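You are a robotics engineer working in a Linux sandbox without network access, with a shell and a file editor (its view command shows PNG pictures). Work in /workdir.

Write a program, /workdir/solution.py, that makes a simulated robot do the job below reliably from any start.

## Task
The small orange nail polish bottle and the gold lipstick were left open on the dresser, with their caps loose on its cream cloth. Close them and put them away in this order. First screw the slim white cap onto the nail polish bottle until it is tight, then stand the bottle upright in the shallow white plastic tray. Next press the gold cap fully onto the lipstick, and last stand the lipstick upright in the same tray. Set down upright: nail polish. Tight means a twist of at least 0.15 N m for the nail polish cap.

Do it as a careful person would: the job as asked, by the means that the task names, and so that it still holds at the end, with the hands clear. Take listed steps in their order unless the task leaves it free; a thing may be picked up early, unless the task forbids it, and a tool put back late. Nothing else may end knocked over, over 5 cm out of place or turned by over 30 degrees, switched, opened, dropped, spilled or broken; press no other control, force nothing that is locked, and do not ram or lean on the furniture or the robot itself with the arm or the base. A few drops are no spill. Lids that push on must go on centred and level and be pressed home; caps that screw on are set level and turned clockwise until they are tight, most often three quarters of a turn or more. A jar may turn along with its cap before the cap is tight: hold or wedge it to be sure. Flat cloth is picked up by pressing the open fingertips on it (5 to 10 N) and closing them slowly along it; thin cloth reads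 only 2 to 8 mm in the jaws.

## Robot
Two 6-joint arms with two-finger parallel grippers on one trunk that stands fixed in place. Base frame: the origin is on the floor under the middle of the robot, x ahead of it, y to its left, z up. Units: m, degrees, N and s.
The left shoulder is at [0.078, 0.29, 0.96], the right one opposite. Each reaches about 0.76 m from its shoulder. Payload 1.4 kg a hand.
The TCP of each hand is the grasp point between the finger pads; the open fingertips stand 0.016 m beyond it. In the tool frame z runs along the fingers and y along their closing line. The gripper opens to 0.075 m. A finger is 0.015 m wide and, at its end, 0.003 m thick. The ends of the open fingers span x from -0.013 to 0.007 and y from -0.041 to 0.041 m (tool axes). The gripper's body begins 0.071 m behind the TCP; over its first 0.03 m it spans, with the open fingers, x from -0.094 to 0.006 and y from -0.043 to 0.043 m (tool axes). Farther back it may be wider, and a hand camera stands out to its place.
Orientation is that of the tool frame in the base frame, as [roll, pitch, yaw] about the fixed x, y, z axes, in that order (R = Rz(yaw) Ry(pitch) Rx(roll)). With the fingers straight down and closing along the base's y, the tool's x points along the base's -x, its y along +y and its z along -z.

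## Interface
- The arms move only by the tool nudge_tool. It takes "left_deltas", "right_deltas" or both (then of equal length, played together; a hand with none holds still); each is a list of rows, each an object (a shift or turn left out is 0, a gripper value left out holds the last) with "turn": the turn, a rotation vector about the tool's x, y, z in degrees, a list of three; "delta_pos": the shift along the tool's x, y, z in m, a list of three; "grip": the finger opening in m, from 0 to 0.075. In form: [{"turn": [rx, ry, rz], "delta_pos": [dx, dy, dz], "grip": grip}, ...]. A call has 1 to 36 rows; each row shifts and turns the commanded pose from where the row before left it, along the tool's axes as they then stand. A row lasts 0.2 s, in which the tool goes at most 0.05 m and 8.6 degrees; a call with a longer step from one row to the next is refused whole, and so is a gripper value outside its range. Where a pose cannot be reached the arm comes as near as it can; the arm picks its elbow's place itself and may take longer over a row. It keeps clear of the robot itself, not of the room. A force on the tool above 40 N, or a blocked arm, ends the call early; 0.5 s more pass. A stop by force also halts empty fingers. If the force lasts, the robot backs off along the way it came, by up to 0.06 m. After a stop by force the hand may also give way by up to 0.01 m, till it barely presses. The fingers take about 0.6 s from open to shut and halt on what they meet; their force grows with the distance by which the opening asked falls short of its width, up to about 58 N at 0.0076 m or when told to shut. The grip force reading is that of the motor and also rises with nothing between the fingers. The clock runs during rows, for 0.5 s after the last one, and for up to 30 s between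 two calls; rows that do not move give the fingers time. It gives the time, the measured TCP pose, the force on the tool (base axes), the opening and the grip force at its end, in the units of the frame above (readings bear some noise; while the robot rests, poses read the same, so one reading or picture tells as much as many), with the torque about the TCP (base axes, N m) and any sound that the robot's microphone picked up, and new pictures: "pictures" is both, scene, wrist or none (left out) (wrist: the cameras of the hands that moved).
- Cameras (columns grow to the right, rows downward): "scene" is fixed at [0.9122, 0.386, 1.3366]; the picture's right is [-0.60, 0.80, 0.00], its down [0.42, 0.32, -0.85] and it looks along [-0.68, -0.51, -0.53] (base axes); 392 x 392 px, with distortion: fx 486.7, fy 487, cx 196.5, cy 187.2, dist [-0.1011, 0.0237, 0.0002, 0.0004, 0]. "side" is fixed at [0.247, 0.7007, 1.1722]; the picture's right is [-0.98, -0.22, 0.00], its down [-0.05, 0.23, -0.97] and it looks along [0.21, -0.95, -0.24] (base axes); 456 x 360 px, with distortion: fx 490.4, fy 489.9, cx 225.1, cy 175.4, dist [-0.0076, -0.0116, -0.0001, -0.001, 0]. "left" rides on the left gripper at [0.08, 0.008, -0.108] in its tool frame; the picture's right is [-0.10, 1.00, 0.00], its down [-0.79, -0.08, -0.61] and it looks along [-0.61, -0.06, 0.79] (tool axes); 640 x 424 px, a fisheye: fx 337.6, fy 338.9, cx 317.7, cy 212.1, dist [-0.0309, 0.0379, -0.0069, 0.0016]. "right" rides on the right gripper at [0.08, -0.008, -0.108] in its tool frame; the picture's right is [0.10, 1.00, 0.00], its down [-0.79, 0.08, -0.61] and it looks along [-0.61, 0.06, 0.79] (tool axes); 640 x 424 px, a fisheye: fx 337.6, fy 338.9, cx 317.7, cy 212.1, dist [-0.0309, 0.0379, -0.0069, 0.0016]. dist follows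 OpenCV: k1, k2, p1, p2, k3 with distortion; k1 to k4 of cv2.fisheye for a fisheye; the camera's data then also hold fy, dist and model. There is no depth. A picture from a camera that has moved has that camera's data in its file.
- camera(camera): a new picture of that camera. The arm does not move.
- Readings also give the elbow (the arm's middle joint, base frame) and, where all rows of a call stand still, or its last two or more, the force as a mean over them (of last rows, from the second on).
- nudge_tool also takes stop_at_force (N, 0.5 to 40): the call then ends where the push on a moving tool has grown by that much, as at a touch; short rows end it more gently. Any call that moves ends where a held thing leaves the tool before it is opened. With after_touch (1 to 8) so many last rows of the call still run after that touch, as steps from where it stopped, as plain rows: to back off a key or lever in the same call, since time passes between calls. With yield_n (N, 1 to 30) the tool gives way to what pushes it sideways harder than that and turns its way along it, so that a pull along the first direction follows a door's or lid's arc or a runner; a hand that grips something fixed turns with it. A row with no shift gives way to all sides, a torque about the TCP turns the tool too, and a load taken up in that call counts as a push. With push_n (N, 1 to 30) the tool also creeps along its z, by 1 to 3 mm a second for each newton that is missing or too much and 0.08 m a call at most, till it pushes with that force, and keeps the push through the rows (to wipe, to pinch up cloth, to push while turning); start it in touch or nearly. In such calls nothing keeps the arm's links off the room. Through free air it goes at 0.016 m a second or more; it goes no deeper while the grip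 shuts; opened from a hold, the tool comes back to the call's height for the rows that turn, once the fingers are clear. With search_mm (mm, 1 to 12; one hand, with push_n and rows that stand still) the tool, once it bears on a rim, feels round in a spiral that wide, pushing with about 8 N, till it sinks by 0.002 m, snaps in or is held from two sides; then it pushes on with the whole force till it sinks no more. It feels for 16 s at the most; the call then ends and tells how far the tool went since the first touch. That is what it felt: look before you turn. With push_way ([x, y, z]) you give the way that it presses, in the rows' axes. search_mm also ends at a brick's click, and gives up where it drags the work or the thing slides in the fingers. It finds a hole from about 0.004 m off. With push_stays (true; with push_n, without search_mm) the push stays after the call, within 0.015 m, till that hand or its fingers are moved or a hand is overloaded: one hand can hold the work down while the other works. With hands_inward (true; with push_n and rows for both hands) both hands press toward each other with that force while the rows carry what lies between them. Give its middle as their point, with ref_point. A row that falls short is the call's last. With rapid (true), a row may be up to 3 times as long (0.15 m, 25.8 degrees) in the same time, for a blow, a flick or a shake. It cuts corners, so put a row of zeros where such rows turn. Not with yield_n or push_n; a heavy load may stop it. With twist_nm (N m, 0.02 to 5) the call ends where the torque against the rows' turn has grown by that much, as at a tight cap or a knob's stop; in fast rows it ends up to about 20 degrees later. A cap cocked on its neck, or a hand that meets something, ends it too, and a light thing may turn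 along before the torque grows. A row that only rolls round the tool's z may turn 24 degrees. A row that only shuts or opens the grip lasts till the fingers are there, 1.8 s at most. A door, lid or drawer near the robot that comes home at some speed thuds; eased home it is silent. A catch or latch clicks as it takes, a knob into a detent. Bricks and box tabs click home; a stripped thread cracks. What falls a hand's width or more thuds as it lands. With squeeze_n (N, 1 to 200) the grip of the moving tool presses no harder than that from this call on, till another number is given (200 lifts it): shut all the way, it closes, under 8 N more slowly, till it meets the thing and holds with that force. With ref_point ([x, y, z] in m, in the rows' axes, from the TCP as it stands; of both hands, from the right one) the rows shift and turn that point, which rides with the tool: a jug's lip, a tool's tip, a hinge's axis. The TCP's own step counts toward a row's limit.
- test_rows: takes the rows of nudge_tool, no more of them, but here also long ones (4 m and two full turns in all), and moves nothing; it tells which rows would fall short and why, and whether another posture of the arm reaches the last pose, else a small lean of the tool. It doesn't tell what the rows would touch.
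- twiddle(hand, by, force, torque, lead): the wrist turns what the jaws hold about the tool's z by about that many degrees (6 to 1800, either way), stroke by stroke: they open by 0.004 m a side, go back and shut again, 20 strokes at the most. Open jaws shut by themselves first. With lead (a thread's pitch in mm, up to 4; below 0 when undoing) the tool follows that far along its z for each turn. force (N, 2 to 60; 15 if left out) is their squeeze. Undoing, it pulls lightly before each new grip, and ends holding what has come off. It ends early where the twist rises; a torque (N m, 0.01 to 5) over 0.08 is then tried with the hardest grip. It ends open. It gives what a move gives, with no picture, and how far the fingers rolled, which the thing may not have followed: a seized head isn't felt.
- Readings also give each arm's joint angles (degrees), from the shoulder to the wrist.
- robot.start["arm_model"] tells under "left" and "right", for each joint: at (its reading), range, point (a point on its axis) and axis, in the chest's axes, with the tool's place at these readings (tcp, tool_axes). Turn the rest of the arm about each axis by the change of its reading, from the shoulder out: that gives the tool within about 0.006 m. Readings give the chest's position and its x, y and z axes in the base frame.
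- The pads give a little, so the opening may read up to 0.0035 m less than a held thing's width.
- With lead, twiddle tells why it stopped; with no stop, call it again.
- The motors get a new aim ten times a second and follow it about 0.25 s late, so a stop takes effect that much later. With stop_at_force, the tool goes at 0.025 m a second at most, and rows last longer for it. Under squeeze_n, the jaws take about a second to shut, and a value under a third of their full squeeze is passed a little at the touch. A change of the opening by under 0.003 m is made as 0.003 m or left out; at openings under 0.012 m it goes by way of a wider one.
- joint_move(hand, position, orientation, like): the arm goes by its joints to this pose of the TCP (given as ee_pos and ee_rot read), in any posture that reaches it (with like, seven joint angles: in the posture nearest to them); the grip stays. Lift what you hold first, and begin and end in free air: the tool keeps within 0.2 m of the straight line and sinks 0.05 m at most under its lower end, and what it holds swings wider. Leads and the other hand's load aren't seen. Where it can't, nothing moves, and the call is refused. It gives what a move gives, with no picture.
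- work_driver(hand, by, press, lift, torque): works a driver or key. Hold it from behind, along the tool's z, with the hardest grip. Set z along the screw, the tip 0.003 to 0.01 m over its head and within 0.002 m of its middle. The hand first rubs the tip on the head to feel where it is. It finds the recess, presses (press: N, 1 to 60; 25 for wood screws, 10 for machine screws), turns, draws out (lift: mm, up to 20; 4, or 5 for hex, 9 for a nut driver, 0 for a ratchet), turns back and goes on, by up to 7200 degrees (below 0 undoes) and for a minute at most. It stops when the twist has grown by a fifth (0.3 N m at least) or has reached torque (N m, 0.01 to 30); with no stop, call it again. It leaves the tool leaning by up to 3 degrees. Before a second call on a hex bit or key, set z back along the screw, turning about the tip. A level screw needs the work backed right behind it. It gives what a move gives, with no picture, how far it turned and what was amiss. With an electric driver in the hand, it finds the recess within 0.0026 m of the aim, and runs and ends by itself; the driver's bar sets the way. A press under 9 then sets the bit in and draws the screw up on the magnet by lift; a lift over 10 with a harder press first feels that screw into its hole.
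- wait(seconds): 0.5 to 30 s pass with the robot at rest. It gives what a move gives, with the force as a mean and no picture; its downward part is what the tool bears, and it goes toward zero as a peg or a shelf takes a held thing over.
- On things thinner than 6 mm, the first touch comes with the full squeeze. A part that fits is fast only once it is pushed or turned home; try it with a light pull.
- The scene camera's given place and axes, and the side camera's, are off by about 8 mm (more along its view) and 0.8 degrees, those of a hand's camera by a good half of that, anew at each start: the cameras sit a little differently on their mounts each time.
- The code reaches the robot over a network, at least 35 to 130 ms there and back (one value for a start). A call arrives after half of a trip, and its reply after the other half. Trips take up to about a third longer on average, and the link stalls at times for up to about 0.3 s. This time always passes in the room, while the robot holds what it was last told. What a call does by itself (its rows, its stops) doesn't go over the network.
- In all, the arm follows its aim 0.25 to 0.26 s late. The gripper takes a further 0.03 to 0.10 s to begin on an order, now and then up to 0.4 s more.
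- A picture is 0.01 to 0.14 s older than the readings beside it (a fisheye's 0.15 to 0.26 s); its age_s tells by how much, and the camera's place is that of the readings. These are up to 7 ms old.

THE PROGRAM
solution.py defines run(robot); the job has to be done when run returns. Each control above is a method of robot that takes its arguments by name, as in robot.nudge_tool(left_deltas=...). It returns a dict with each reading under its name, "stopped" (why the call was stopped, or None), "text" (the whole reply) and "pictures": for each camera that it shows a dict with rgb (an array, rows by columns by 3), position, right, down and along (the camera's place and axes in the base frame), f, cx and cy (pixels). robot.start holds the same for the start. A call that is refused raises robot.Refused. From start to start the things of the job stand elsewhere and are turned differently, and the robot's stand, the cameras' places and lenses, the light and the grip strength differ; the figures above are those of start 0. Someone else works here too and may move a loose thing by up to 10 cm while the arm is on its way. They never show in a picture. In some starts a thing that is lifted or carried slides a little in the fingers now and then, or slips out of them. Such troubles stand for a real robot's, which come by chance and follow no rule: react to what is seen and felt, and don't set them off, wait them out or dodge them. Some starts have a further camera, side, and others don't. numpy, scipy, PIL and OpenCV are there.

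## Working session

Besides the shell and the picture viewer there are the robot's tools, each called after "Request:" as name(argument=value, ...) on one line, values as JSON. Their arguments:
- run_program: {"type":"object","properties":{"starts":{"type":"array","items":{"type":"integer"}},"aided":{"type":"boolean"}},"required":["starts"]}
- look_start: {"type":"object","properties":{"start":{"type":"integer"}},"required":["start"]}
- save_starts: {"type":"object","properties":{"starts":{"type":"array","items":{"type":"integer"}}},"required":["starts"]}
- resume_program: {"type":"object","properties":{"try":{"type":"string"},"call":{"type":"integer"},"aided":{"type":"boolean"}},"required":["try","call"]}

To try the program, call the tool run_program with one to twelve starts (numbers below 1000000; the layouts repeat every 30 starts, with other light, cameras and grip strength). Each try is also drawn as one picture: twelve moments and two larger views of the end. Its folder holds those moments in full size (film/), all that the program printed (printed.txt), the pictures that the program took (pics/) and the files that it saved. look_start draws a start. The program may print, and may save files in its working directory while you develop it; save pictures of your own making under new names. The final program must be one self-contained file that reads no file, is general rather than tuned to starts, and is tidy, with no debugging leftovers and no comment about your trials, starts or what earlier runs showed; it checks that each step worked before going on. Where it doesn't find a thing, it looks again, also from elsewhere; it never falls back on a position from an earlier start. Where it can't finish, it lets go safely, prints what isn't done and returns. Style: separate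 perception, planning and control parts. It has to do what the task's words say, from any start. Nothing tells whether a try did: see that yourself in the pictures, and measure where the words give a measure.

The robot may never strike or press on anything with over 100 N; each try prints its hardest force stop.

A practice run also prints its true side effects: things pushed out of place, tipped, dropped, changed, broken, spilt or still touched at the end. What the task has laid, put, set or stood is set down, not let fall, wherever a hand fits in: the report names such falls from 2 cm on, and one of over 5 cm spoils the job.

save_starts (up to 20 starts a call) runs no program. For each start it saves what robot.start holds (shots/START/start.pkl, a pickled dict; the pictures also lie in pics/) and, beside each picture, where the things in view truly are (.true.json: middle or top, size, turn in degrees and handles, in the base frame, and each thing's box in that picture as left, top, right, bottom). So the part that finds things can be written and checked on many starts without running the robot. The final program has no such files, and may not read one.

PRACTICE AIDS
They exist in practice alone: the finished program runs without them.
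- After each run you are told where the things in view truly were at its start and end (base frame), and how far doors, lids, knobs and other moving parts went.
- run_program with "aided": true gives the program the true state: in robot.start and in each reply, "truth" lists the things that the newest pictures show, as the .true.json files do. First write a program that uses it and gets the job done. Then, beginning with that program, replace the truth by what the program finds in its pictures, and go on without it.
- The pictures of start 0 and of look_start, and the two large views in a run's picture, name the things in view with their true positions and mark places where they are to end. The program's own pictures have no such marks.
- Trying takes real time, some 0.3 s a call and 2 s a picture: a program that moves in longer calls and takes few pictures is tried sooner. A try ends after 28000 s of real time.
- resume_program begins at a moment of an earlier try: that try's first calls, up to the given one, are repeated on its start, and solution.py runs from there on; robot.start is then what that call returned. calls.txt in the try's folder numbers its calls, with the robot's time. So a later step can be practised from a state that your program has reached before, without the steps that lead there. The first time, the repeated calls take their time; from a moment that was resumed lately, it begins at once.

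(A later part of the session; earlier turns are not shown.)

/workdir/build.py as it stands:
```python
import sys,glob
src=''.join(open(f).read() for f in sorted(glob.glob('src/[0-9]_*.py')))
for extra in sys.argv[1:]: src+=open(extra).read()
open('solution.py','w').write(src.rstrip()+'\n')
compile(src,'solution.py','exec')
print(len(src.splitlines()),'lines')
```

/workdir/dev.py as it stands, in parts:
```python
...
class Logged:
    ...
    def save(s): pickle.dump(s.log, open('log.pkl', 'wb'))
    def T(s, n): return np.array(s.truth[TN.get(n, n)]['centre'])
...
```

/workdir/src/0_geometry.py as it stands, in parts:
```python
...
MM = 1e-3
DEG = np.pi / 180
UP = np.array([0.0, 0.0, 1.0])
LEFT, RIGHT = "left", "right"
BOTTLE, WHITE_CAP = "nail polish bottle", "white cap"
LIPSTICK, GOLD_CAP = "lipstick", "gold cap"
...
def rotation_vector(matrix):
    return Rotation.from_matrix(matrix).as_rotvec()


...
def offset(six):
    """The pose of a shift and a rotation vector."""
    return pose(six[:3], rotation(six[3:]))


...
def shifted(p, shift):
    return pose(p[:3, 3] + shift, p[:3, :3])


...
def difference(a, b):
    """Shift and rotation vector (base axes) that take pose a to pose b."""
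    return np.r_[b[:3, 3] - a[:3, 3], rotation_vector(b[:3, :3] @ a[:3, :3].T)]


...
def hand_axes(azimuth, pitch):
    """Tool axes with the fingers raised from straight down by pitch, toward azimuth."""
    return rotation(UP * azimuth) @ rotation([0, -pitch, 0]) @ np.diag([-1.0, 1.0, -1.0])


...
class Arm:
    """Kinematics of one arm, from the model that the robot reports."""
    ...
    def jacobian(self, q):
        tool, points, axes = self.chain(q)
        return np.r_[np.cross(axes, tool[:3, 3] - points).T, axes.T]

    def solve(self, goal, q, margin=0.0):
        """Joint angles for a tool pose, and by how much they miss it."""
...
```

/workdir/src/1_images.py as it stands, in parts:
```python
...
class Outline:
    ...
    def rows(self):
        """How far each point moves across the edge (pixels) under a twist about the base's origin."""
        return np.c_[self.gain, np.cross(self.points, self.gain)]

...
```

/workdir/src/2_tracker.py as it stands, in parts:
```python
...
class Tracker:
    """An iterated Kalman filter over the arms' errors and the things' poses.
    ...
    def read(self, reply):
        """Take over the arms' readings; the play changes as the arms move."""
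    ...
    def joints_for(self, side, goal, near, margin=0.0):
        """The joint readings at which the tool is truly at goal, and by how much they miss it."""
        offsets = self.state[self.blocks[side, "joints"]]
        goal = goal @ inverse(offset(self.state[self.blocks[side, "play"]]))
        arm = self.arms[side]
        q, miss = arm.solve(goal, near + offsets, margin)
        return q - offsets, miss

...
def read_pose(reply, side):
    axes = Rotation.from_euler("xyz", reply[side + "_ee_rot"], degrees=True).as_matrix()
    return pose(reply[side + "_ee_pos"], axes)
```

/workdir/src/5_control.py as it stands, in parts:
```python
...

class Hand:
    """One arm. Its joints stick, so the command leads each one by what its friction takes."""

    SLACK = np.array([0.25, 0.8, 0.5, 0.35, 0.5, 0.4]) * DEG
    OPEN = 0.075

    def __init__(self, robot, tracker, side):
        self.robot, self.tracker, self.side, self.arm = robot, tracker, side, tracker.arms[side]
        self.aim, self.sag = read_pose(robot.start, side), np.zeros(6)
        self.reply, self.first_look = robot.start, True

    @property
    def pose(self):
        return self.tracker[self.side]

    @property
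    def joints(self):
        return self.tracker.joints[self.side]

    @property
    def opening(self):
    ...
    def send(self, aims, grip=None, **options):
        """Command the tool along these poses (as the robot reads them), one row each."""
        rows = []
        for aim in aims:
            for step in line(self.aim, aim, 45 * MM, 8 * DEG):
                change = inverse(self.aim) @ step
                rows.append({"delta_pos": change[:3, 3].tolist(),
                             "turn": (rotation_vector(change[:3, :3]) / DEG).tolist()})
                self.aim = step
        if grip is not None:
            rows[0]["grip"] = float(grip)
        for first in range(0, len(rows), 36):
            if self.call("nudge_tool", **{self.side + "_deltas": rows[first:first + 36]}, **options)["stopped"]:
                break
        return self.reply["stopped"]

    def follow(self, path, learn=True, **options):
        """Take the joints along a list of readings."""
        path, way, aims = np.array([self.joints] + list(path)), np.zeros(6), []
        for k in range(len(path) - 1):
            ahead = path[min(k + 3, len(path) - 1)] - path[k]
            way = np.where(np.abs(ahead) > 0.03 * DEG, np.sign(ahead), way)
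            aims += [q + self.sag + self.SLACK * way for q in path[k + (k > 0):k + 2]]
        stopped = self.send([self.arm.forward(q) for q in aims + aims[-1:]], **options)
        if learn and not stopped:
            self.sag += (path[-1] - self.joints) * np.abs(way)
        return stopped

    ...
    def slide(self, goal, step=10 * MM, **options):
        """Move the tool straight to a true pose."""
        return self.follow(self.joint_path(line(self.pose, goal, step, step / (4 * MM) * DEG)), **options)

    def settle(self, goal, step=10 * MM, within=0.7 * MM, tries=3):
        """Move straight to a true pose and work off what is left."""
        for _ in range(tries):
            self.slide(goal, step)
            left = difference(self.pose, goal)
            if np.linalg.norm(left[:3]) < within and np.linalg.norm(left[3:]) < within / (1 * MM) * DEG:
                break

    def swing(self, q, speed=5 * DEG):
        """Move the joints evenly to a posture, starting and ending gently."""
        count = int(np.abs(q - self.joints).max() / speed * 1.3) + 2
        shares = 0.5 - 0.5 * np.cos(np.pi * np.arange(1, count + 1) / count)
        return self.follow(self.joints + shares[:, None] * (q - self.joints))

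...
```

View /workdir/runs/006_start0/film.png

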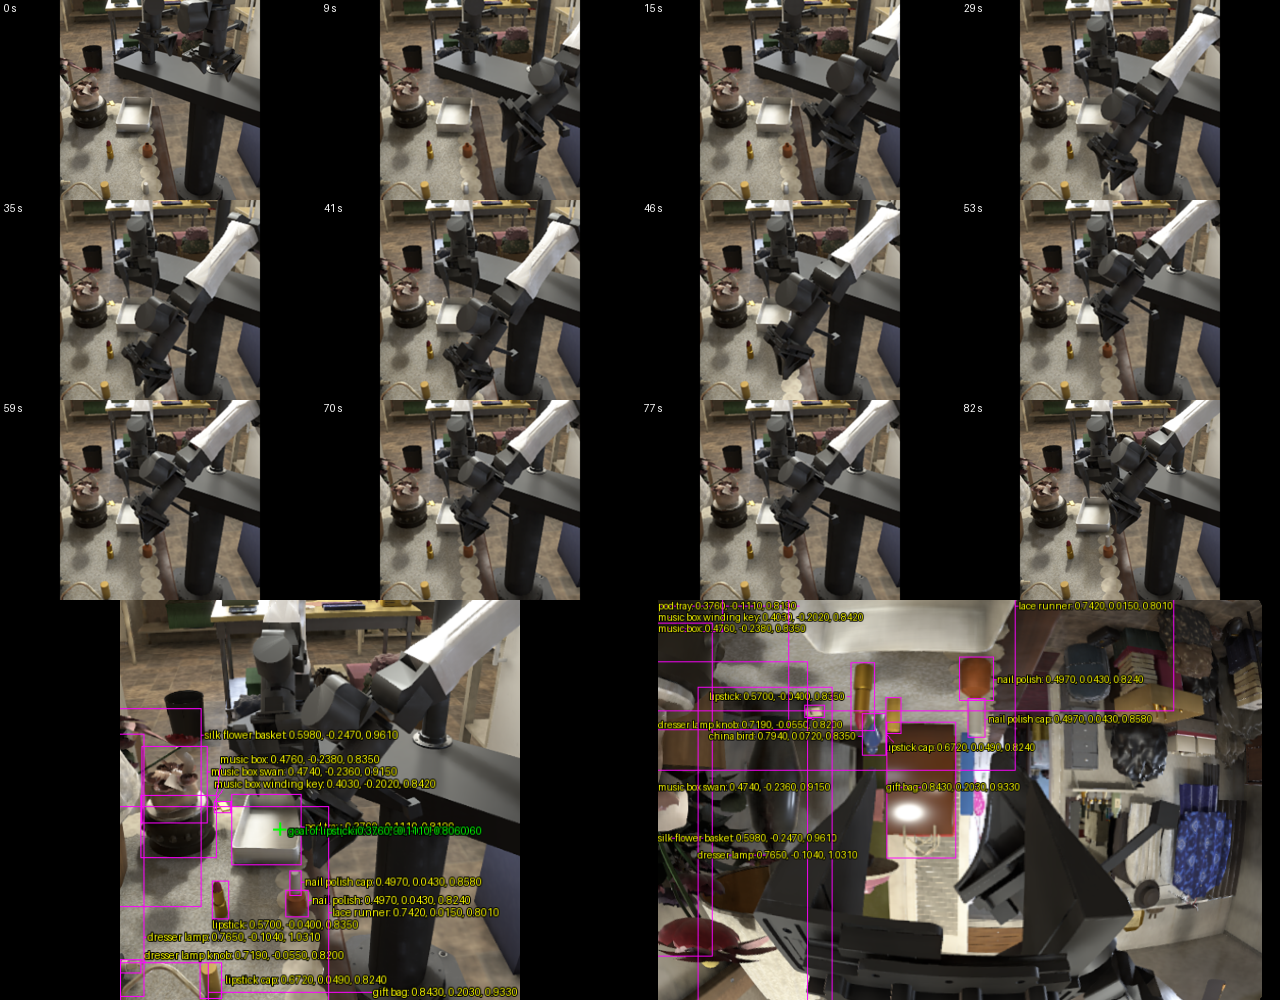

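```bash
cd /workdir && cat > lg.py <<'E'
import pickle,glob,sys,cv2,os
exec(''.join(open(f).read() for f in sorted(glob.glob('/workdir/src/[0-9]_*.py'))))
np.set_printoptions(precision=2,suppress=True,linewidth=220)
TN={BOTTLE:'nail polish',WHITE_CAP:'nail polish cap',LIPSTICK:'lipstick',GOLD_CAP:'lipstick cap'}
def load(run,pics=True):
    run=glob.glob(f'/workdir/runs/{run}*')[0]
    L=pickle.load(open(run+'/log.pkl','rb'))
    if pics:
        import json
        files=sorted(glob.glob(run+'/pics/*.png'))
        meta={f:json.load(open(f[:-4]+'.json')) for f in files}
        used=set()
        for n,name,kw,o in L:
            for c,p in o['pictures'].items():
                for f in files:
                    if f not in used and f.endswith(c+'.png') and np.allclose(meta[f]['position'],p['position'],atol=1e-5):
                        used.add(f); p['file']=f; p['rgb']=cv2.imread(f)[...,::-1].copy(); break
    return L
def joint_log(L,side):
    st=L[0][3]; arm=Arm(st,side); aim=read_pose(st,side); out=[]
    rq=lambda o: arm.solve(read_pose(o,side),np.array(o[side+'_joint angles'])[Arm.JOINTS]*DEG)[0]
    q=rq(st); qa=q
    for n,name,kw,o in L[1:]:
        if name=='nudge_tool' and side+'_deltas' in kw:
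            qs=[qa]
            for r in kw[side+'_deltas']:
                aim=aim@offset(np.r_[r.get('delta_pos',[0,0,0]),np.array(r.get('turn',[0,0,0]))*DEG]); qs.append(arm.solve(aim,qs[-1])[0])
            q2=rq(o); F=np.r_[o[side+'_ft_force'],o[side+'_torque']]
            out.append(dict(n=n,q0=q,q=q2,aims=np.array(qs),tau=arm.jacobian(q2).T@F,F=F,t=o['t'],p=read_pose(o,side),aim=aim)); q=q2; qa=qs[-1]
    return out
E
cat > a1.py <<'E'
from lg import *
L=load('006',False)
for e in joint_log(L,LEFT):
    print(e['n'],len(e['aims'])-1,'dcmd',(e['aims'][-1]-e['aims'][0])/DEG,'dq',(e['q']-e['q0'])/DEG,'lag',(e['aims'][-1]-e['q'])/DEG,'tau',e['tau'])
E
python3 a1.py | sed 's/  */ /g'
```

```text
1 14 dcmd [ -9.48 3.77 9.16 -41.04 -6.44 -39.9 ] dq [ -9.26 3.3 8.66 -40.36 -6.17 -39.48] lag [-0.22 0.48 0.5 -0.68 -0.27 -0.42] tau [ 0.05 -0.47 -0.51 -0.18 0.05 0.01]
3 16 dcmd [ -7.84 -4.53 32.72 -48.64 -9.47 -2.18] dq [ -7.8 -3.12 32.47 -48.47 -9.33 -2.43] lag [-0.26 -0.93 0.75 -0.86 -0.42 -0.17] tau [ 0.34 0.51 -0.58 -0.4 0.01 0.05]
5 11 dcmd [ 19.34 4.68 -18.43 28.35 24.6 27.31] dq [ 19.15 3.3 -16.86 26.81 24. 27.03] lag [-0.08 0.45 -0.82 0.69 0.19 0.11] tau [-0.29 0.15 0.95 0.66 0.08 -0.07]
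7 11 dcmd [-20.42 9.27 -11.38 -2.21 -22.6 -28.8 ] dq [-20.24 9.14 -11.47 -1.58 -21.82 -28.47] lag [-0.26 0.58 -0.72 0.06 -0.6 -0.22] tau [ 0.2 0.67 1.71 1.13 -0.05 0.12]
13 1 dcmd [0. 0. 0. 0. 0. 0.] dq [-0.01 0.05 -0.1 -0.07 -0.31 -0.06] lag [-0.25 0.53 -0.62 0.13 -0.28 -0.17] tau [ 0.07 0.2 0.86 0.63 -0.01 0.09]
14 7 dcmd [ 8.34 15.63 -12.14 -7.23 14.86 17.8 ] dq [ 7.91 15.48 -12.07 -6.9 14.31 17.2 ] lag [ 0.18 0.69 -0.69 -0.2 0.26 0.43] tau [-0.74 0.14 1.4 1.12 0.18 -0.08]
16 6 dcmd [ 0.28 3.14 3.66 -6.04 0.2 0.25] dq [ 0.27 3.21 2.41 -5.53 0.25 0.5 ] lag [ 0.19 0.62 0.55 -0.71 0.22 0.18] tau [-0.1 -1.49 -1.07 -0.38 0.03 -0.05]
17 3 dcmd [-0.25 -0.79 0.18 -0.53 -0.53 -1.04] dq [-0.16 -0.05 0.49 -1.03 -0.16 -0.66] lag [ 0.1 -0.12 0.23 -0.21 -0.15 -0.2 ] tau [-0.06 0.36 0.81 0.5 0.01 0.07]
18 3 dcmd [ 0.25 0.82 -1.32 1.17 0.51 1.22] dq [ 0.2 0.18 -0.57 0.68 0.26 0.97] lag [ 0.15 0.52 -0.52 0.29 0.09 0.06] tau [-0.14 0.91 0.98 0.45 0. -0.04]
20 7 dcmd [-0.58 4.8 -4.32 -1.23 -1.22 -1.36] dq [-0.3 4.55 -3.93 -0.92 -0.8 -1.12] lag [-0.13 0.77 -0.91 -0.03 -0.33 -0.18] tau [ 0.23 0.43 2.6 1.94 -0.06 0.05]
21 3 dcmd [ 0.72 0.33 -0.48 1.07 1.61 1.37] dq [ 0.44 0.15 -0.41 0.38 0.97 0.84] lag [ 0.15 0.95 -0.98 0.67 0.31 0.35] tau [ 0.21 0.83 1.93 1.28 -0.06 -0.04]
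22 3 dcmd [-0.72 0.21 -0.09 -0.37 -1.35 -1.06] dq [-0.29 0.45 -0.81 0.45 -0.6 -0.43] lag [-0.28 0.71 -0.27 -0.15 -0.43 -0.28] tau [ 0.35 0. 0.97 0.75 -0.08 0.02]
24 3 dcmd [-0.13 -2.13 2.18 -0.62 1.05 0.86] dq [-0.16 -0.26 1.2 -0.23 0.26 0.35] lag [-0.25 -1.15 0.72 -0.53 0.36 0.23] tau [ 0.38 -0.08 -1.34 -1.03 -0.09 0.01]
25 3 dcmd [ 0.54 -0.23 -1.06 -0.5 -1.2 -1.08] dq [ 0.26 -0.22 0.09 -0.77 -0.66 -0.8 ] lag [ 0.03 -1.15 -0.43 -0.26 -0.18 -0.05] tau [-1.2 0.28 -0.43 -0.38 0.37 -0.05]
26 3 dcmd [-0.72 0.82 -0.18 0.98 1.48 1.32] dq [-0.49 0.07 -0.21 0.85 1.05 0.99] lag [-0.2 -0.4 -0.41 -0.13 0.25 0.28] tau [ 0.51 0.47 0.94 0.59 -0.15 0. ]
28 1 dcmd [0. 0. 0. 0. 0. 0.] dq [-0.02 -0.05 0.15 -0.2 -0.01 -0.02] lag [-0.18 -0.35 -0.55 0.06 0.26 0.3 ] tau [-0.16 0.25 0.51 0.32 0.03 -0.04]
30 9 dcmd [ 0.23 -5.99 -5.07 10.21 -0.51 -0.42] dq [ 0.07 -5.23 -4.73 9.44 -0.36 -0.12] lag [-0.02 -1.11 -0.9 0.83 0.11 -0. ] tau [-0.2 1.1 0.87 0.34 0.05 -0.06]
31 3 dcmd [-0.21 1.78 -0.63 0.96 0.56 0.43] dq [-0.15 0.25 -1.35 1.82 0.46 0.14] lag [-0.08 0.42 -0.18 -0.03 0.21 0.29] tau [-0.44 0.05 -0.34 -0.28 0.08 -0.01]
32 3 dcmd [ 0.62 -1.64 1.68 -1.56 -0.53 -0.38] dq [ 0.24 0.02 0.51 -0.43 -0.21 -0.12] lag [ 0.3 -1.23 0.99 -1.15 -0.1 0.02] tau [-0.45 -0.44 -1.49 -1.13 0.13 -0.01]
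34 16 dcmd [ 12.93 -13. 21.82 -8.56 0.05 -1.76] dq [ 13.17 -13.25 22.57 -9.39 -0.18 -1.66] lag [ 0.06 -0.98 0.25 -0.32 0.13 -0.07] tau [-0.3 -0.05 -1.3 -0.92 0.09 0.03]
35 3 dcmd [-0.78 2.03 -1.83 1.4 -0.53 1.26] dq [-0.51 0.63 -1.12 0.46 -0.37 1.03] lag [-0.21 0.42 -0.46 0.61 -0.02 0.16] tau [ 0.43 0.27 0.08 -0.01 -0.13 0. ]
36 3 dcmd [ 0.73 -1.79 1.29 0.23 0.5 -1.37] dq [ 0.51 -0.2 0.19 0.74 0.42 -0.72] lag [ 0.01 -1.16 0.63 0.1 0.06 -0.49] tau [-0.68 0.19 -1.07 -0.88 0.2 -0.01]
39 3 dcmd [-0.78 1.72 2.03 -3.66 -1.36 -0.08] dq [-0.55 0.06 2.34 -3.11 -0.95 -0.43] lag [-0.22 0.5 0.33 -0.45 -0.35 -0.14] tau [ 0.41 -0.2 -0.23 -0.07 -0.14 0.09]
40 3 dcmd [ 0.76 0.13 -1.33 0.79 1.6 1.14] dq [ 0.3 0.04 -0.35 0.21 0.7 0.89] lag [ 0.24 0.6 -0.65 0.13 0.54 0.11] tau [ 0.02 0.82 1.61 0.95 -0.03 -0.08]
41 3 dcmd [-0.54 0.12 0.51 -0.84 -1.1 -1.36] dq [-0.18 0.06 0.11 -0.65 -0.31 -1.03] lag [-0.12 0.66 -0.25 -0.06 -0.25 -0.22] tau [ 0.08 -0.62 -0.15 0.09 -0.03 0.04]
44 3 dcmd [-0.06 0.59 -1.11 1.88 1.03 1.1 ] dq [ 0.02 0.62 -0.39 1.28 0.65 0.56] lag [-0.19 0.63 -0.97 0.55 0.14 0.33] tau [ 0.09 0.42 1.63 1.08 -0.05 -0.01]
45 3 dcmd [-0.07 -0.79 -0.34 -0.82 -1.6 -1.06] dq [-0.04 -0.08 -0.74 -0.08 -0.87 -0.57] lag [-0.22 -0.07 -0.57 -0.19 -0.59 -0.16] tau [ 0.54 0.45 0.52 0.28 -0.15 0.07]
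46 3 dcmd [ 0.22 0.83 1.38 -0.05 1.28 1.12] dq [ 0.04 0.19 0.7 -0.19 0.44 0.87] lag [-0.04 0.57 0.11 -0.05 0.25 0.09] tau [ 0.66 -0.86 0.26 0.46 -0.23 0.04]
49 4 dcmd [-0.28 0.32 -1.59 1.11 -1.2 -1.3 ] dq [-0.07 0.5 -1.34 1.04 -0.57 -0.88] lag [-0.25 0.39 -0.14 0.02 -0.38 -0.32] tau [ 0.38 0.33 1.6 1.06 -0.07 0.06]
52 7 dcmd [-0.06 0.35 1.45 -1.21 1.32 1.21] dq [-0.13 0.11 1.32 -1.13 0.69 0.82] lag [-0.18 0.63 -0.02 -0.06 0.25 0.08] tau [ 0.32 -0.37 0.28 0.28 -0.15 0.05]
55 5 dcmd [-0.15 0.05 -0.42 0.15 -1.06 -0.92] dq [-0.09 0.02 -0.04 0.01 -0.55 -0.52] lag [-0.24 0.66 -0.4 0.08 -0.26 -0.32] tau [ 0.47 0.34 1.44 0.96 -0.12 0.04]
58 5 dcmd [ 0.55 0.13 0.18 -0.91 1.05 0.84] dq [ 0.27 0.02 -0.08 -0.04 0.44 0.51] lag [ 0.04 0.77 -0.14 -0.79 0.35 0.01] tau [-0.16 -0.4 0.46 0.48 0.04 -0.03]
61 7 dcmd [-0.06 0.28 -0.22 0.5 -0.86 -0.67] dq [-0.03 0.04 -0.04 0. -0.18 -0.32] lag [ 0.01 1.01 -0.32 -0.3 -0.34 -0.34] tau [-0.06 -0.61 0.32 0.45 0.04 0.04]
64 1 dcmd [0. 0. 0. 0. 0. 0.] dq [-0.02 0.38 -0.02 0.04 -0.05 -0.16] lag [ 0.04 0.63 -0.29 -0.34 -0.29 -0.18] tau [-0.33 0.17 0.92 0.66 0.11 0.01]
67 8 dcmd [ -0.07 -12.64 5.7 6.62 0.38 0.22] dq [ -0.26 -11.02 4.96 5.96 -0.1 -0.12] lag [ 0.23 -1. 0.45 0.32 0.2 0.17] tau [ 0.4 -0.37 -1.24 -0.87 -0.08 0.07]
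```

```bash
cd /workdir && cat > e2.py <<'E'
def experiment(robot):
    global R
    R=Logged(robot); T=Tracker(R.start,{h:Arm(R.start,h) for h in(LEFT,RIGHT)}); L=Hand(R,T,LEFT)
    g=pose((0.47,0.1,0.93),hand_axes(-25*DEG,42*DEG)); L.swing(T.joints_for(LEFT,g,L.joints)[0])
    mv=lambda d,n=1,still=0,**k: L.send([shifted(L.aim,np.array(d)*MM*(i+1)/n) for i in range(n)]+[shifted(L.aim,np.array(d)*MM)]*still,**k)
    for i in range(8): mv((0,0,30),5); mv((0,0,-30),5)      # 2..17
    for i in range(12): mv((0,0,-1))                        # 18..29
    for i in range(8): mv((0,0,-0.01))                      # 30..37
    for i in range(6): mv((0,0,0))                          # 38..43
    for i in range(6): mv((0,0,40),5); mv((0,0,-40),30)     # 44..55
    for i in range(6): mv((0,0,40),5); mv((0,0,-40),5,10)   # 56..67
    for i in range(6): mv((0,0,40),5); mv((0,0,-40),5,stop_at_force=30)   # 68..79
    for i in range(6): R.wait(seconds=2)
def run(robot):
    try: experiment(robot)
    except Exception: traceback.print_exc(file=__import__('sys').stdout)
    R.save()
E
python3 build.py dev.py e2.py
```

```text
775 lines
```

Request:
run_program(starts=[0])

```text
start 0: the program ran to its end; ended at 173 s after 85 calls; force stops 0; side effects: none; picture: runs/007_start0/film.png
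truly, at the start (base frame, m): nail polish middle [0.498, 0.042, 0.824], turned 34.0 degrees; pod tray top [0.376, -0.111, 0.806], turned -146.0 degrees; lipstick middle [0.57, -0.04, 0.835], turned -131.0 degrees; pod tray middle [0.376, -0.111, 0.819], turned -146.0 degrees; music box winding key middle [0.403, -0.202, 0.842], turned to -0.0 degrees (shut 0.0, open 360.0); music box swan middle [0.474, -0.236, 0.915], turned to 0.1 degrees (shut 0.0, open 360.0); music box middle [0.476, -0.238, 0.835], turned -117.0 degrees; nail polish cap middle [0.604, 0.122, 0.818], turned -47.0 degrees; lipstick cap middle [0.672, 0.049, 0.824], turned -47.0 degrees; silk flower basket middle [0.598, -0.247, 0.961], turned -47.0 degrees
truly, at the end (base frame, m): nail polish middle [0.498, 0.042, 0.824], turned 34.0 degrees; pod tray top [0.376, -0.111, 0.806], turned -146.0 degrees; lipstick middle [0.57, -0.04, 0.835], turned -131.0 degrees; nail polish cap middle [0.604, 0.122, 0.818], turned -47.0 degrees; lipstick cap middle [0.672, 0.049, 0.824], turned -47.0 degrees; pod tray middle [0.376, -0.111, 0.819], turned -146.0 degrees; music box winding key middle [0.403, -0.202, 0.842], turned to -0.0 degrees (shut 0.0, open 360.0); music box swan middle [0.474, -0.236, 0.915], turned to 0.1 degrees (shut 0.0, open 360.0); lace runner middle [0.742, 0.015, 0.801], turned -47.0 degrees; dresser lamp knob middle [0.719, -0.055, 0.82], turned to 0.0 degrees (shut 0.0, open 90.0); music box middle [0.476, -0.238, 0.835], turned -117.0 degrees; dresser top right drawer middle [0.554, -0.045, 0.623], slid to 0.0 (shut 0.0, open 0.349); china bird middle [0.794, 0.072, 0.835], turned 23.0 degrees; gift bag middle [0.843, 0.203, 0.933], turned -59.0 degrees; dresser lamp middle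 [0.765, -0.104, 1.031], turned -137.0 degrees; silk flower basket middle [0.598, -0.247, 0.961], turned -47.0 degrees
truly, parts that move: music box winding key turns from 0 (shut) to 360 (open) degrees: -0 at the start, -0 to -0 on the way, -0 at the end; music box swan turns from 0 (shut) to 360 (open) degrees: 0.1 at the start, 0.1 to 0.1 on the way, 0.1 at the end; dresser lamp knob turns from 0 (shut) to 90 (open) degrees: 0 at the start, 0 to 0 on the way, 0 at the end; dresser top right drawer slides from 0 (shut) to 349 (open) mm: 0 at the start, 0 to 0 on the way, 0 at the end
```

```bash
cd /workdir && cat > a2.py <<'E'
from lg import *
L=load('007',False)
for e in joint_log(L,LEFT):
    if e['n']<44 and e['n']%2==0 and e['n']<18: continue
    if e['n']>=44 and e['n']%2==0: continue
    d=difference(e['aim'],e['p'])
    print(e['n'],'lag',(e['aims'][-1]-e['q'])/DEG,'d',np.round(d[:3]*1e3,1),'F',np.round(e['F'][:3],1),e['F'][3:])
E
python3 a2.py | sed 's/  */ /g'
```

```text
1 lag [-0.06 0.55 0.21 -0.41 0.14 -0.04] d [-0.5 -0.7 4.6] F [ 0.9 -0.4 1.2] [0.08 0.01 0.02]
3 lag [ 0.02 0.46 0.56 -0.67 0.19 0.02] d [ 0.4 -0.6 5.6] F [-3.7 0.7 0.8] [0. 0.04 0.01]
5 lag [-0. 0.55 0.63 -0.73 0.17 0. ] d [ 0.5 -0.8 6.6] F [-0.7 0.5 1.9] [0.04 0.05 0.03]
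7 lag [-0.01 0.6 0.62 -0.77 0.23 0.07] d [ 0.3 -0.9 6.8] F [-0.9 0.1 2.1] [ 0.07 0.07 -0.02]
9 lag [ 0.04 0.5 0.6 -0.65 0.27 0.11] d [ 0.7 -0.7 6.2] F [ 0.2 -0.1 2. ] [0.02 0.09 0.06]
11 lag [ 0.02 0.5 0.51 -0.56 0.09 0.02] d [ 0.7 -0.4 5.8] F [-0.5 0.3 1.6] [0.02 0.09 0.01]
13 lag [ 0.06 0.69 0.83 -1.07 0.18 0.13] d [ 0.6 -0.2 8.2] F [ 2. -0.7 2.1] [0.05 0.07 0. ]
15 lag [ 0.02 0.49 0.62 -0.66 0.15 0.09] d [ 0.8 -0.6 6.2] F [ 2.1 -1.5 2.6] [0.04 0.1 0.04]
17 lag [ 0.1 0.59 0.32 -0.46 0.21 0.16] d [0.4 0.2 5.5] F [ 3. -1.7 2.5] [-0.03 0.02 0. ]
18 lag [ 0.1 0.51 0.5 -0.55 0.14 0.08] d [0.9 0.1 5.8] F [ 0.1 -0.2 2.2] [0.11 0.09 0.04]
19 lag [ 0.07 0.43 0.69 -0.67 0.12 0.06] d [ 1.3 -0.3 6.2] F [-0.3 -0.3 2.1] [ 0.03 0.09 -0.01]
20 lag [ 0.07 0.38 0.67 -0.59 0.12 0.05] d [ 1.4 -0.4 5.8] F [0. 0.1 2.2] [0.01 0.1 0.02]
21 lag [ 0.08 0.39 0.81 -0.76 0.13 0.06] d [ 1.6 -0.4 6.5] F [-0.6 -1. 2.4] [0.05 0.07 0.04]
22 lag [ 0.07 0.33 0.7 -0.59 0.12 0.05] d [ 1.6 -0.5 5.7] F [-1.2 -0.4 2. ] [0.06 0.02 0. ]
23 lag [ 0.02 0.49 0.34 -0.47 0.15 0.1 ] d [ 0.2 -0.3 4.8] F [ 0.9 -0.9 0.6] [0.02 0.02 0.03]
24 lag [ 0.07 0.4 0.36 -0.51 0.19 0.13] d [ 0.3 -0. 4.2] F [-1.6 0. 1.2] [0.05 0.06 0.03]
25 lag [ 0.06 0.48 0.25 -0.48 0.18 0.12] d [-0.1 0.1 4.2] F [ 0.3 -0.2 0.8] [0.03 0.06 0.05]
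26 lag [ 0.05 0.58 0.37 -0.7 0.17 0.12] d [-0.2 0.1 5.2] F [ 0.3 -0.8 2.3] [ 0.03 0.07 -0.02]
27 lag [ 0.03 0.51 0.5 -0.66 0.1 0.03] d [ 0.5 -0.2 5.6] F [ 0.6 -0.2 2.7] [0.04 0.14 0.03]
28 lag [ 0.04 0.52 0.56 -0.73 0.1 0.03] d [ 0.6 -0.2 5.9] F [-0.6 -0.3 1.9] [0.08 0.04 0.05]
29 lag [ 0.04 0.55 0.5 -0.6 0.1 0.04] d [ 0.8 -0.3 6. ] F [-0.2 -0.6 1.6] [0.05 0.05 0.06]
30 lag [ 0.04 0.55 0.5 -0.6 0.1 0.04] d [ 0.8 -0.3 6. ] F [-0.9 -0.3 2.2] [0.03 0.02 0.01]
31 lag [ 0.04 0.55 0.5 -0.6 0.1 0.04] d [ 0.8 -0.3 6. ] F [ 0.4 -0.5 2.1] [0.02 0.07 0.04]
32 lag [ 0.04 0.55 0.51 -0.61 0.1 0.04] d [ 0.8 -0.3 6. ] F [-0.2 -0.1 2. ] [0.01 0.08 0.01]
33 lag [ 0.04 0.55 0.51 -0.61 0.1 0.04] d [ 0.8 -0.3 6. ] F [-0.1 -0.4 2.5] [0.05 0.08 0.03]
34 lag [ 0.04 0.55 0.51 -0.61 0.1 0.04] d [ 0.8 -0.3 6. ] F [-0.5 -0.2 2.2] [0.02 0.05 0.02]
35 lag [ 0.04 0.55 0.51 -0.61 0.1 0.04] d [ 0.8 -0.3 6. ] F [-0.2 -0.2 1.9] [0.04 0.06 0.03]
36 lag [ 0.04 0.55 0.51 -0.62 0.1 0.04] d [ 0.8 -0.3 6.1] F [ 0.3 -1.6 2.2] [-0.02 0.03 0.05]
37 lag [ 0.04 0.55 0.51 -0.62 0.1 0.04] d [ 0.8 -0.3 6.1] F [0.1 0.3 1.8] [0.06 0.03 0.07]
38 lag [ 0.04 0.55 0.51 -0.62 0.1 0.04] d [ 0.8 -0.3 6.1] F [0.1 0. 2. ] [0.06 0.07 0.02]
39 lag [ 0.04 0.55 0.51 -0.62 0.1 0.04] d [ 0.8 -0.3 6.1] F [-1. 0.9 1.1] [0.03 0.01 0.03]
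40 lag [ 0.04 0.55 0.51 -0.62 0.1 0.04] d [ 0.8 -0.3 6.1] F [-0.2 -0.9 1.5] [0.03 0.04 0.01]
41 lag [ 0.04 0.55 0.51 -0.62 0.1 0.04] d [ 0.8 -0.3 6.1] F [-0.1 -1.1 1.6] [0.03 0.09 0.03]
42 lag [ 0.04 0.55 0.51 -0.62 0.1 0.04] d [ 0.8 -0.3 6.1] F [0. 0.2 1.7] [0.03 0.04 0.04]
43 lag [ 0.04 0.55 0.51 -0.62 0.1 0.04] d [ 0.8 -0.3 6.1] F [0. 0.2 2.2] [0.02 0.04 0.03]
45 lag [ 0.05 0.69 0.07 -0.31 0.17 0.12] d [-0.2 0.1 5. ] F [ 0.1 -0.8 2.3] [0.01 0.07 0.03]
47 lag [ 0.12 0.79 -0.07 -0.27 0.16 0.1 ] d [-0.4 0.9 5. ] F [ 0.3 -0.7 2. ] [0.05 0.07 0.01]
49 lag [ 0.24 0.63 -0.02 -0.26 0.23 0.18] d [0.1 1.5 4.1] F [-0.7 0.2 1.5] [0.03 0.04 0. ]
51 lag [ 0.23 0.8 -0.27 -0.18 0.13 0.18] d [-0.6 2.1 4. ] F [-0.4 0. 3.8] [0.04 0.08 0. ]
53 lag [ 0.29 0.85 -0.26 -0.24 0.1 0.14] d [-0.5 2.6 4.3] F [-0.5 -0.5 2.7] [0.05 0.05 0.01]
55 lag [ 0.46 0.88 -0.13 -0.4 0.21 0.28] d [0.1 3.6 5. ] F [-0.4 -0.4 1.6] [0.05 0.08 0.05]
57 lag [ 0.48 0.87 -0.46 -0.06 0.22 0.29] d [-0.3 3.9 3.6] F [0.6 0.5 1.7] [ 0.03 0.05 -0.01]
59 lag [ 0.33 0.58 -0.61 0.28 0.19 0.25] d [-0.6 2.8 1.2] F [0.2 0.3 1.2] [ 0.02 0.09 -0.02]
61 lag [ 0.46 0.61 -0.19 -0.07 0.21 0.28] d [0.7 3.3 3.3] F [-0.9 0. 2.2] [0.02 0.06 0.04]
63 lag [ 0.48 0.9 -0.69 0.15 0.22 0.29] d [-0.7 4.1 2.8] F [-0.8 -1.6 0.9] [0.04 0.04 0.07]
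65 lag [ 0.4 0.7 -0.6 0.25 0.17 0.23] d [-0.3 3.3 2.1] F [0.1 0.6 2.5] [0.05 0.05 0.01]
67 lag [ 0.47 0.5 -0.24 -0.01 0.22 0.28] d [0.6 3.4 2.3] F [-0.3 0. 1.7] [0.05 0.08 0.02]
69 lag [ 0.49 0.79 -0.68 0.24 0.23 0.29] d [-0.4 4. 2.3] F [-0.3 -0.1 3. ] [0.05 0.1 0.05]
71 lag [ 0.49 0.77 -0.65 0.23 0.23 0.3 ] d [-0.3 4. 2.3] F [ 0.9 -0.2 1.8] [0.04 0.08 0.04]
73 lag [ 0.46 0.75 -0.42 0.03 0.21 0.27] d [0. 3.6 3.1] F [-0.8 -0.5 2.9] [0.05 0.05 0.02]
75 lag [ 0.46 0.78 -0.37 -0.06 0.21 0.27] d [0. 3.6 3.5] F [ 0. -0.2 1.9] [0.03 0.08 0.03]
77 lag [ 0.44 0.56 -0.4 0.19 0.26 0.33] d [0.4 3.1 2.2] F [ 0.5 -0.1 2.8] [0.06 0.07 0.02]
79 lag [ 0.47 0.7 -0.29 -0.06 0.28 0.36] d [0.3 3.4 3.4] F [ 0.1 -0.4 1.6] [0.09 0.06 0.01]
```

```bash
cd /workdir && cat > a3.py <<'E'
from lg import *
import copy
for run in ('007',):
  L0=load(run,False)
  for dp,dt in ((4,1),(4,2),(5,2),(3,1)):
    L=copy.deepcopy(L0)
    for n,name,kw,o in L[1:]:
        for r in kw.get('left_deltas',[]):
            r['delta_pos']=np.round(r['delta_pos'],dp); r['turn']=np.round(r['turn'],dt)
    J=joint_log(L,LEFT)
    print(dp,dt,[np.round(difference(e['aim'],e['p'])[:3]*1e3,1).tolist() for e in J if e['n'] in (3,17,29,45,49,55,67,79)])
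print(L0[45][2]['left_deltas'][:2])
E
python3 a3.py; sed -n 45,46p runs/007_start0/calls.txt | cut -c1-300; ls runs/007_start0
```

```text
4 1 [[0.4, -0.6, 5.5], [0.4, 0.2, 5.4], [0.8, -0.5, 6.6], [-0.1, -0.7, 5.8], [0.5, -0.5, 5.6], [0.9, -0.3, 7.5], [1.4, -0.5, 4.8], [1.1, -0.5, 5.9]]
4 2 [[0.4, -0.6, 5.4], [0.4, 0.2, 5.3], [0.8, -0.5, 6.6], [-0.1, -0.7, 5.8], [0.5, -0.5, 5.5], [0.9, -0.3, 7.4], [1.4, -0.5, 4.7], [1.1, -0.5, 5.8]]
5 2 [[0.4, -0.6, 5.6], [0.4, 0.2, 5.5], [0.9, -0.4, 6.0], [-0.0, 0.1, 5.2], [0.4, 1.8, 4.7], [0.6, 4.3, 6.3], [1.1, 4.1, 3.6], [0.8, 4.1, 4.7]]
3 1 [[1.0, -1.8, 6.6], [1.0, -1.0, 6.5], [2.4, -2.2, 11.9], [4.8, -3.4, 14.1], [11.9, -5.2, 19.8], [22.1, -8.0, 30.5], [22.6, -8.2, 27.8], [22.3, -8.2, 28.9]]
[{'delta_pos': [0.0008756885746412646, -1.536672001273276e-05, 0.0010053413161391633], 'turn': [0.0, 0.0, 0.0]}, {'delta_pos': [0.0008756885746413756, -1.536672001278827e-05, 0.0010053413161392744], 'turn': [0.0, 0.0, 0.0]}]
45 61.2 s nudge_tool
46 62.8 s nudge_tool
calls.txt
film
film.png
log.pkl
pics
printed.txt
solution.py
```

```bash
cd /workdir && python3 - <<'E'
s=open('src/5_control.py').read()
a=s.index('class Hand:'); b=s.index('    @property\n    def pose')
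s=s[:a]+'''class Friction:
    """Learns how far each joint trails its command: a sag, plus a slack against the way it goes."""

    def __init__(self):
        self.lag = np.c_[np.zeros(6), [0.2, 0.8, 0.5, 0.35, 0.3, 0.2]] * DEG
        self.doubt = np.tile(np.diag([0.2, 0.12]) ** 2, (6, 1, 1)) * DEG ** 2

    def lead(self, way):
        return self.lag[:, 0] + self.lag[:, 1] * way

    def learn(self, way, shortfall, travel):
        self.doubt[:, 0, 0] += (0.04 * DEG) ** 2 + (0.01 * travel) ** 2
        self.doubt[:, 1, 1] += (0.02 * DEG) ** 2
        noise = np.array([0.06, 0.12, 0.2, 0.2, 0.08, 0.06]) * DEG
        for j in np.flatnonzero(way):
            row = np.array([1, way[j]])
            gain = self.doubt[j] @ row / (row @ self.doubt[j] @ row + noise[j] ** 2)
            self.lag[j] += gain * shortfall[j]
            self.doubt[j] -= np.outer(gain, row @ self.doubt[j])


class Hand:
    """One arm. Its joints stick, so the command leads each one by what its friction takes."""

    OPEN = 0.075

    def __init__(self, robot, tracker, side):
        self.robot, self.tracker, self.side, self.arm = robot, tracker, side, tracker.arms[side]
        self.aim, self.friction = read_pose(robot.start, side), Friction()
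        self.reply, self.first_look = robot.start, True

'''+s[b:]
s=s.replace('''                rows.append({"delta_pos": change[:3, 3].tolist(),
                             "turn": (rotation_vector(change[:3, :3]) / DEG).tolist()})
                self.aim = step
''','''                shift, turn = np.round(change[:3, 3], 4), np.round(rotation_vector(change[:3, :3]) / DEG, 1)
                rows.append({"delta_pos": shift.tolist(), "turn": turn.tolist()})
                self.aim = self.aim @ offset(np.r_[shift, turn * DEG])
''')
s=s.replace("aims += [q + self.sag + self.SLACK * way for q in path[k + (k > 0):k + 2]]","aims += [q + self.friction.lead(way) for q in path[k + (k > 0):k + 2]]")
s=s.replace("self.sag += (path[-1] - self.joints) * np.abs(way)","self.friction.learn(way, path[-1] - self.joints, np.abs(path[-1] - path[0]).max())")
open('src/5_control.py','w').write(s)
E
cat > e2.py <<'E'
def experiment(robot):
    global R
    R=Logged(robot); T=Tracker(R.start,{h:Arm(R.start,h) for h in(LEFT,RIGHT)}); L=Hand(R,T,LEFT)
    rng=np.random.default_rng(0)
    for g in (pose((0.47,0.1,0.93),hand_axes(-25*DEG,42*DEG)),pose((0.55,0.1,0.95),hand_axes(-25*DEG,55*DEG))):
      L.swing(T.joints_for(LEFT,g,L.joints)[0])
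      for size,step in ((15,10),(2,10),(2,0.5),(1,0.5),('down',1),('down',3)):
        E=[]
        for i in range(10):
            if size=='down':
                L.settle(g,within=0.5*MM); t=shifted(g,-UP*0.008)
            else: t=shifted(g,rng.normal(size=3)*size*MM)
            L.slide(t,step*MM); d=difference(t,L.pose); E.append(np.r_[d[:3]*1e3,d[3:]/DEG])
        print(size,step,'rms',np.sqrt(np.mean(np.square(E),0)),'max',np.abs(E).max(0)[:3],L.friction.lag[:,1]/DEG)
def run(robot):
    try: experiment(robot)
    except Exception: traceback.print_exc(file=__import__('sys').stdout)
    R.save()
E
python3 build.py dev.py e2.py
```

```text
796 lines
```

Request:
run_program(starts=[0,1])

```text
start 0: the program ran to its end; ended at 407 s after 233 calls; force stops 0; side effects: none; picture: runs/008_start0/film.png
truly, at the start (base frame, m): nail polish middle [0.498, 0.042, 0.824], turned 34.0 degrees; pod tray top [0.376, -0.111, 0.806], turned -146.0 degrees; lipstick middle [0.57, -0.04, 0.835], turned -131.0 degrees; pod tray middle [0.376, -0.111, 0.819], turned -146.0 degrees; music box winding key middle [0.403, -0.202, 0.842], turned to -0.0 degrees (shut 0.0, open 360.0); music box swan middle [0.474, -0.236, 0.915], turned to 0.1 degrees (shut 0.0, open 360.0); music box middle [0.476, -0.238, 0.835], turned -117.0 degrees; nail polish cap middle [0.604, 0.122, 0.818], turned -47.0 degrees; lipstick cap middle [0.672, 0.049, 0.824], turned -47.0 degrees; silk flower basket middle [0.598, -0.247, 0.961], turned -47.0 degrees
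truly, at the end (base frame, m): nail polish middle [0.498, 0.042, 0.824], turned 34.0 degrees; pod tray top [0.376, -0.111, 0.806], turned -146.0 degrees; lipstick middle [0.57, -0.04, 0.835], turned -131.0 degrees; nail polish cap middle [0.604, 0.122, 0.818], turned -47.0 degrees; lipstick cap middle [0.672, 0.049, 0.824], turned -47.0 degrees; pod tray middle [0.376, -0.111, 0.819], turned -146.0 degrees; lace runner middle [0.742, 0.015, 0.801], turned -47.0 degrees; dresser lamp knob middle [0.719, -0.055, 0.82], turned to 0.0 degrees (shut 0.0, open 90.0); music box winding key middle [0.403, -0.202, 0.842], turned to -0.0 degrees (shut 0.0, open 360.0); china bird middle [0.794, 0.072, 0.835], turned 23.0 degrees; music box swan middle [0.474, -0.236, 0.915], turned to 0.1 degrees (shut 0.0, open 360.0); gift bag middle [0.843, 0.203, 0.933], turned -59.0 degrees; music box middle [0.476, -0.238, 0.835], turned -117.0 degrees; dresser lamp middle [0.765, -0.104, 1.031], turned -137.0 degrees; dresser top right drawer middle [0.554, -0.045, 0.623], slid to 0.0 (shut 0.0, open 0.349); silk flower basket middle [0.598, -0.247, 0.961], turned -47.0 degrees
truly, parts that move: music box winding key turns from 0 (shut) to 360 (open) degrees: -0 at the start, -0 to -0 on the way, -0 at the end; music box swan turns from 0 (shut) to 360 (open) degrees: 0.1 at the start, 0.1 to 0.1 on the way, 0.1 at the end; dresser lamp knob turns from 0 (shut) to 90 (open) degrees: 0 at the start, 0 to 0 on the way, 0 at the end; dresser top right drawer slides from 0 (shut) to 349 (open) mm: 0 at the start, 0 to 0 on the way, 0 at the end
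15 10 rms [0.74 1.45 1.61 0.2  0.27 0.23] max [1.35 3.52 3.69] [0.19 0.65 0.53 0.44 0.33 0.29]
2 10 rms [1.09 0.72 1.01 0.14 0.18 0.14] max [1.82 1.61 1.97] [0.13 0.62 0.43 0.38 0.24 0.18]
2 0.5 rms [0.53 0.5  1.01 0.13 0.18 0.1 ] max [1.03 1.16 2.42] [0.1  0.67 0.4  0.39 0.23 0.23]
1 0.5 rms [0.74 0.83 1.06 0.18 0.13 0.13] max [1.29 1.39 2.57] [0.12 0.67 0.35 0.33 0.18 0.18]
down 1 rms [0.56 0.57 0.59 0.1  0.21 0.09] max [1.6 1.4 1.3] [0.08 0.66 0.39 0.32 0.19 0.13]
down 3 rms [0.74 0.68 0.87 0.09 0.11 0.09] max [1.6 1.5 1.1] [0.03 0.73 0.39 0.28 0.12 0.16]
15 10 rms [0.81 0.87 0.94 0.1  0.18 0.27] max [1.28 1.43 1.79] [0.18 0.75 0.49 0.48 0.27 0.27]
2 10 rms [1.02 1.   1.64 0.13 0.3  0.14] max [2.3  1.77 3.27] [0.14 0.77 0.53 0.58 0.25 0.32]
2 0.5 rms [1.03 0.74 1.14 0.16 0.22 0.09] max [1.79 1.2  2.07] [0.19 0.74 0.46 0.49 0.35 0.28]
1 0.5 rms [1.35 0.96 1.53 0.13 0.25 0.13] max [2.83 2.1  2.39] [0.14 0.73 0.42 0.45 0.24 0.26]
down 1 rms [0.49 0.81 0.71 0.07 0.12 0.11] max [1.  2.1 1.5] [0.03 0.75 0.49 0.36 0.09 0.15]
down 3 rms [0.66 0.43 1.13 0.11 0.16 0.13] max [1.3 0.9 2.1] [0.07 0.86 0.35 0.28 0.17 0.14]

start 1: the program ran to its end; ended at 414 s after 236 calls; force stops 0; side effects: none; picture: runs/008_start1/film.png
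truly, at the start (base frame, m): nail polish middle [0.477, -0.027, 0.824], turned 153.0 degrees; pod tray top [0.383, -0.135, 0.806], turned 42.0 degrees; lipstick middle [0.569, -0.102, 0.835], turned -48.0 degrees; music box winding key middle [0.386, -0.238, 0.842], turned to -0.0 degrees (shut 0.0, open 360.0); music box swan middle [0.456, -0.275, 0.915], turned to 0.1 degrees (shut 0.0, open 360.0); pod tray middle [0.383, -0.135, 0.819], turned 42.0 degrees; music box middle [0.457, -0.276, 0.835], turned -118.0 degrees; silk flower basket middle [0.58, -0.288, 0.961], turned -48.0 degrees; nail polish cap middle [0.593, 0.081, 0.818], turned -48.0 degrees; lipstick cap middle [0.66, 0.007, 0.824], turned -48.0 degrees
truly, at the end (base frame, m): nail polish middle [0.477, -0.027, 0.824], turned 153.0 degrees; pod tray top [0.383, -0.135, 0.806], turned 42.0 degrees; lipstick middle [0.569, -0.102, 0.835], turned -48.0 degrees; nail polish cap middle [0.593, 0.081, 0.818], turned -48.0 degrees; lipstick cap middle [0.66, 0.007, 0.824], turned -48.0 degrees; music box winding key middle [0.386, -0.238, 0.842], turned to -0.0 degrees (shut 0.0, open 360.0); music box swan middle [0.456, -0.275, 0.915], turned to 0.1 degrees (shut 0.0, open 360.0); pod tray middle [0.383, -0.135, 0.819], turned 42.0 degrees; lace runner middle [0.729, -0.029, 0.801], turned -48.0 degrees; china bird middle [0.782, 0.027, 0.835], turned 22.0 degrees; music box middle [0.457, -0.276, 0.835], turned -118.0 degrees; dresser lamp knob middle [0.704, -0.098, 0.82], turned to 0.0 degrees (shut 0.0, open 90.0); gift bag middle [0.834, 0.157, 0.933], turned -60.0 degrees; dresser lamp middle [0.749, -0.148, 1.031], turned -138.0 degrees; card box middle [0.85, 0.303, 0.897], turned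 -48.0 degrees; dresser top right drawer middle [0.54, -0.085, 0.623], slid to 0.0 (shut 0.0, open 0.349)
truly, parts that move: music box winding key turns from 0 (shut) to 360 (open) degrees: -0 at the start, -0 to -0 on the way, -0 at the end; music box swan turns from 0 (shut) to 360 (open) degrees: 0.1 at the start, 0.1 to 0.1 on the way, 0.1 at the end; dresser lamp knob turns from 0 (shut) to 90 (open) degrees: 0 at the start, 0 to 0 on the way, 0 at the end; dresser top right drawer slides from 0 (shut) to 349 (open) mm: 0 at the start, 0 to 0 on the way, 0 at the end
15 10 rms [0.81 0.77 2.59 0.19 0.41 0.19] max [1.51 1.62 7.79] [0.23 0.68 0.54 0.49 0.39 0.31]
2 10 rms [0.78 0.8  0.95 0.13 0.18 0.13] max [1.32 1.33 1.98] [0.25 0.57 0.49 0.4  0.24 0.4 ]
2 0.5 rms [1.11 0.72 0.88 0.14 0.21 0.15] max [2.43 1.24 1.43] [0.23 0.63 0.41 0.37 0.39 0.44]
1 0.5 rms [1.16 0.93 1.21 0.14 0.26 0.18] max [1.88 1.51 2.24] [0.09 0.66 0.49 0.4  0.23 0.27]
down 1 rms [0.76 0.39 1.13 0.07 0.1  0.07] max [1.2 0.9 2.4] [0.04 0.61 0.5  0.34 0.05 0.16]
down 3 rms [0.6  0.5  0.98 0.11 0.2  0.1 ] max [1.5 0.8 2.7] [-0.    0.66  0.39  0.23  0.15  0.12]
15 10 rms [0.42 1.19 1.2  0.14 0.21 0.14] max [0.71 3.03 1.73] [0.17 0.7  0.48 0.4  0.33 0.4 ]
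2 10 rms [1.12 0.55 2.08 0.19 0.34 0.14] max [2.3  1.07 5.5 ] [0.16 0.73 0.5  0.48 0.12 0.24]
2 0.5 rms [0.91 0.92 0.93 0.2  0.15 0.13] max [1.94 1.97 1.94] [0.14 0.74 0.52 0.47 0.18 0.26]
1 0.5 rms [0.79 0.5  1.12 0.12 0.2  0.16] max [1.36 1.08 2.35] [0.14 0.71 0.48 0.39 0.24 0.24]
down 1 rms [0.56 0.59 0.89 0.07 0.16 0.07] max [1.1 1.1 1.6] [0.   0.7  0.5  0.47 0.06 0.1 ]
down 3 rms [0.53 0.39 1.19 0.08 0.2  0.08] max [0.9 0.9 3. ] [0.05 0.74 0.48 0.38 0.13 0.11]
```

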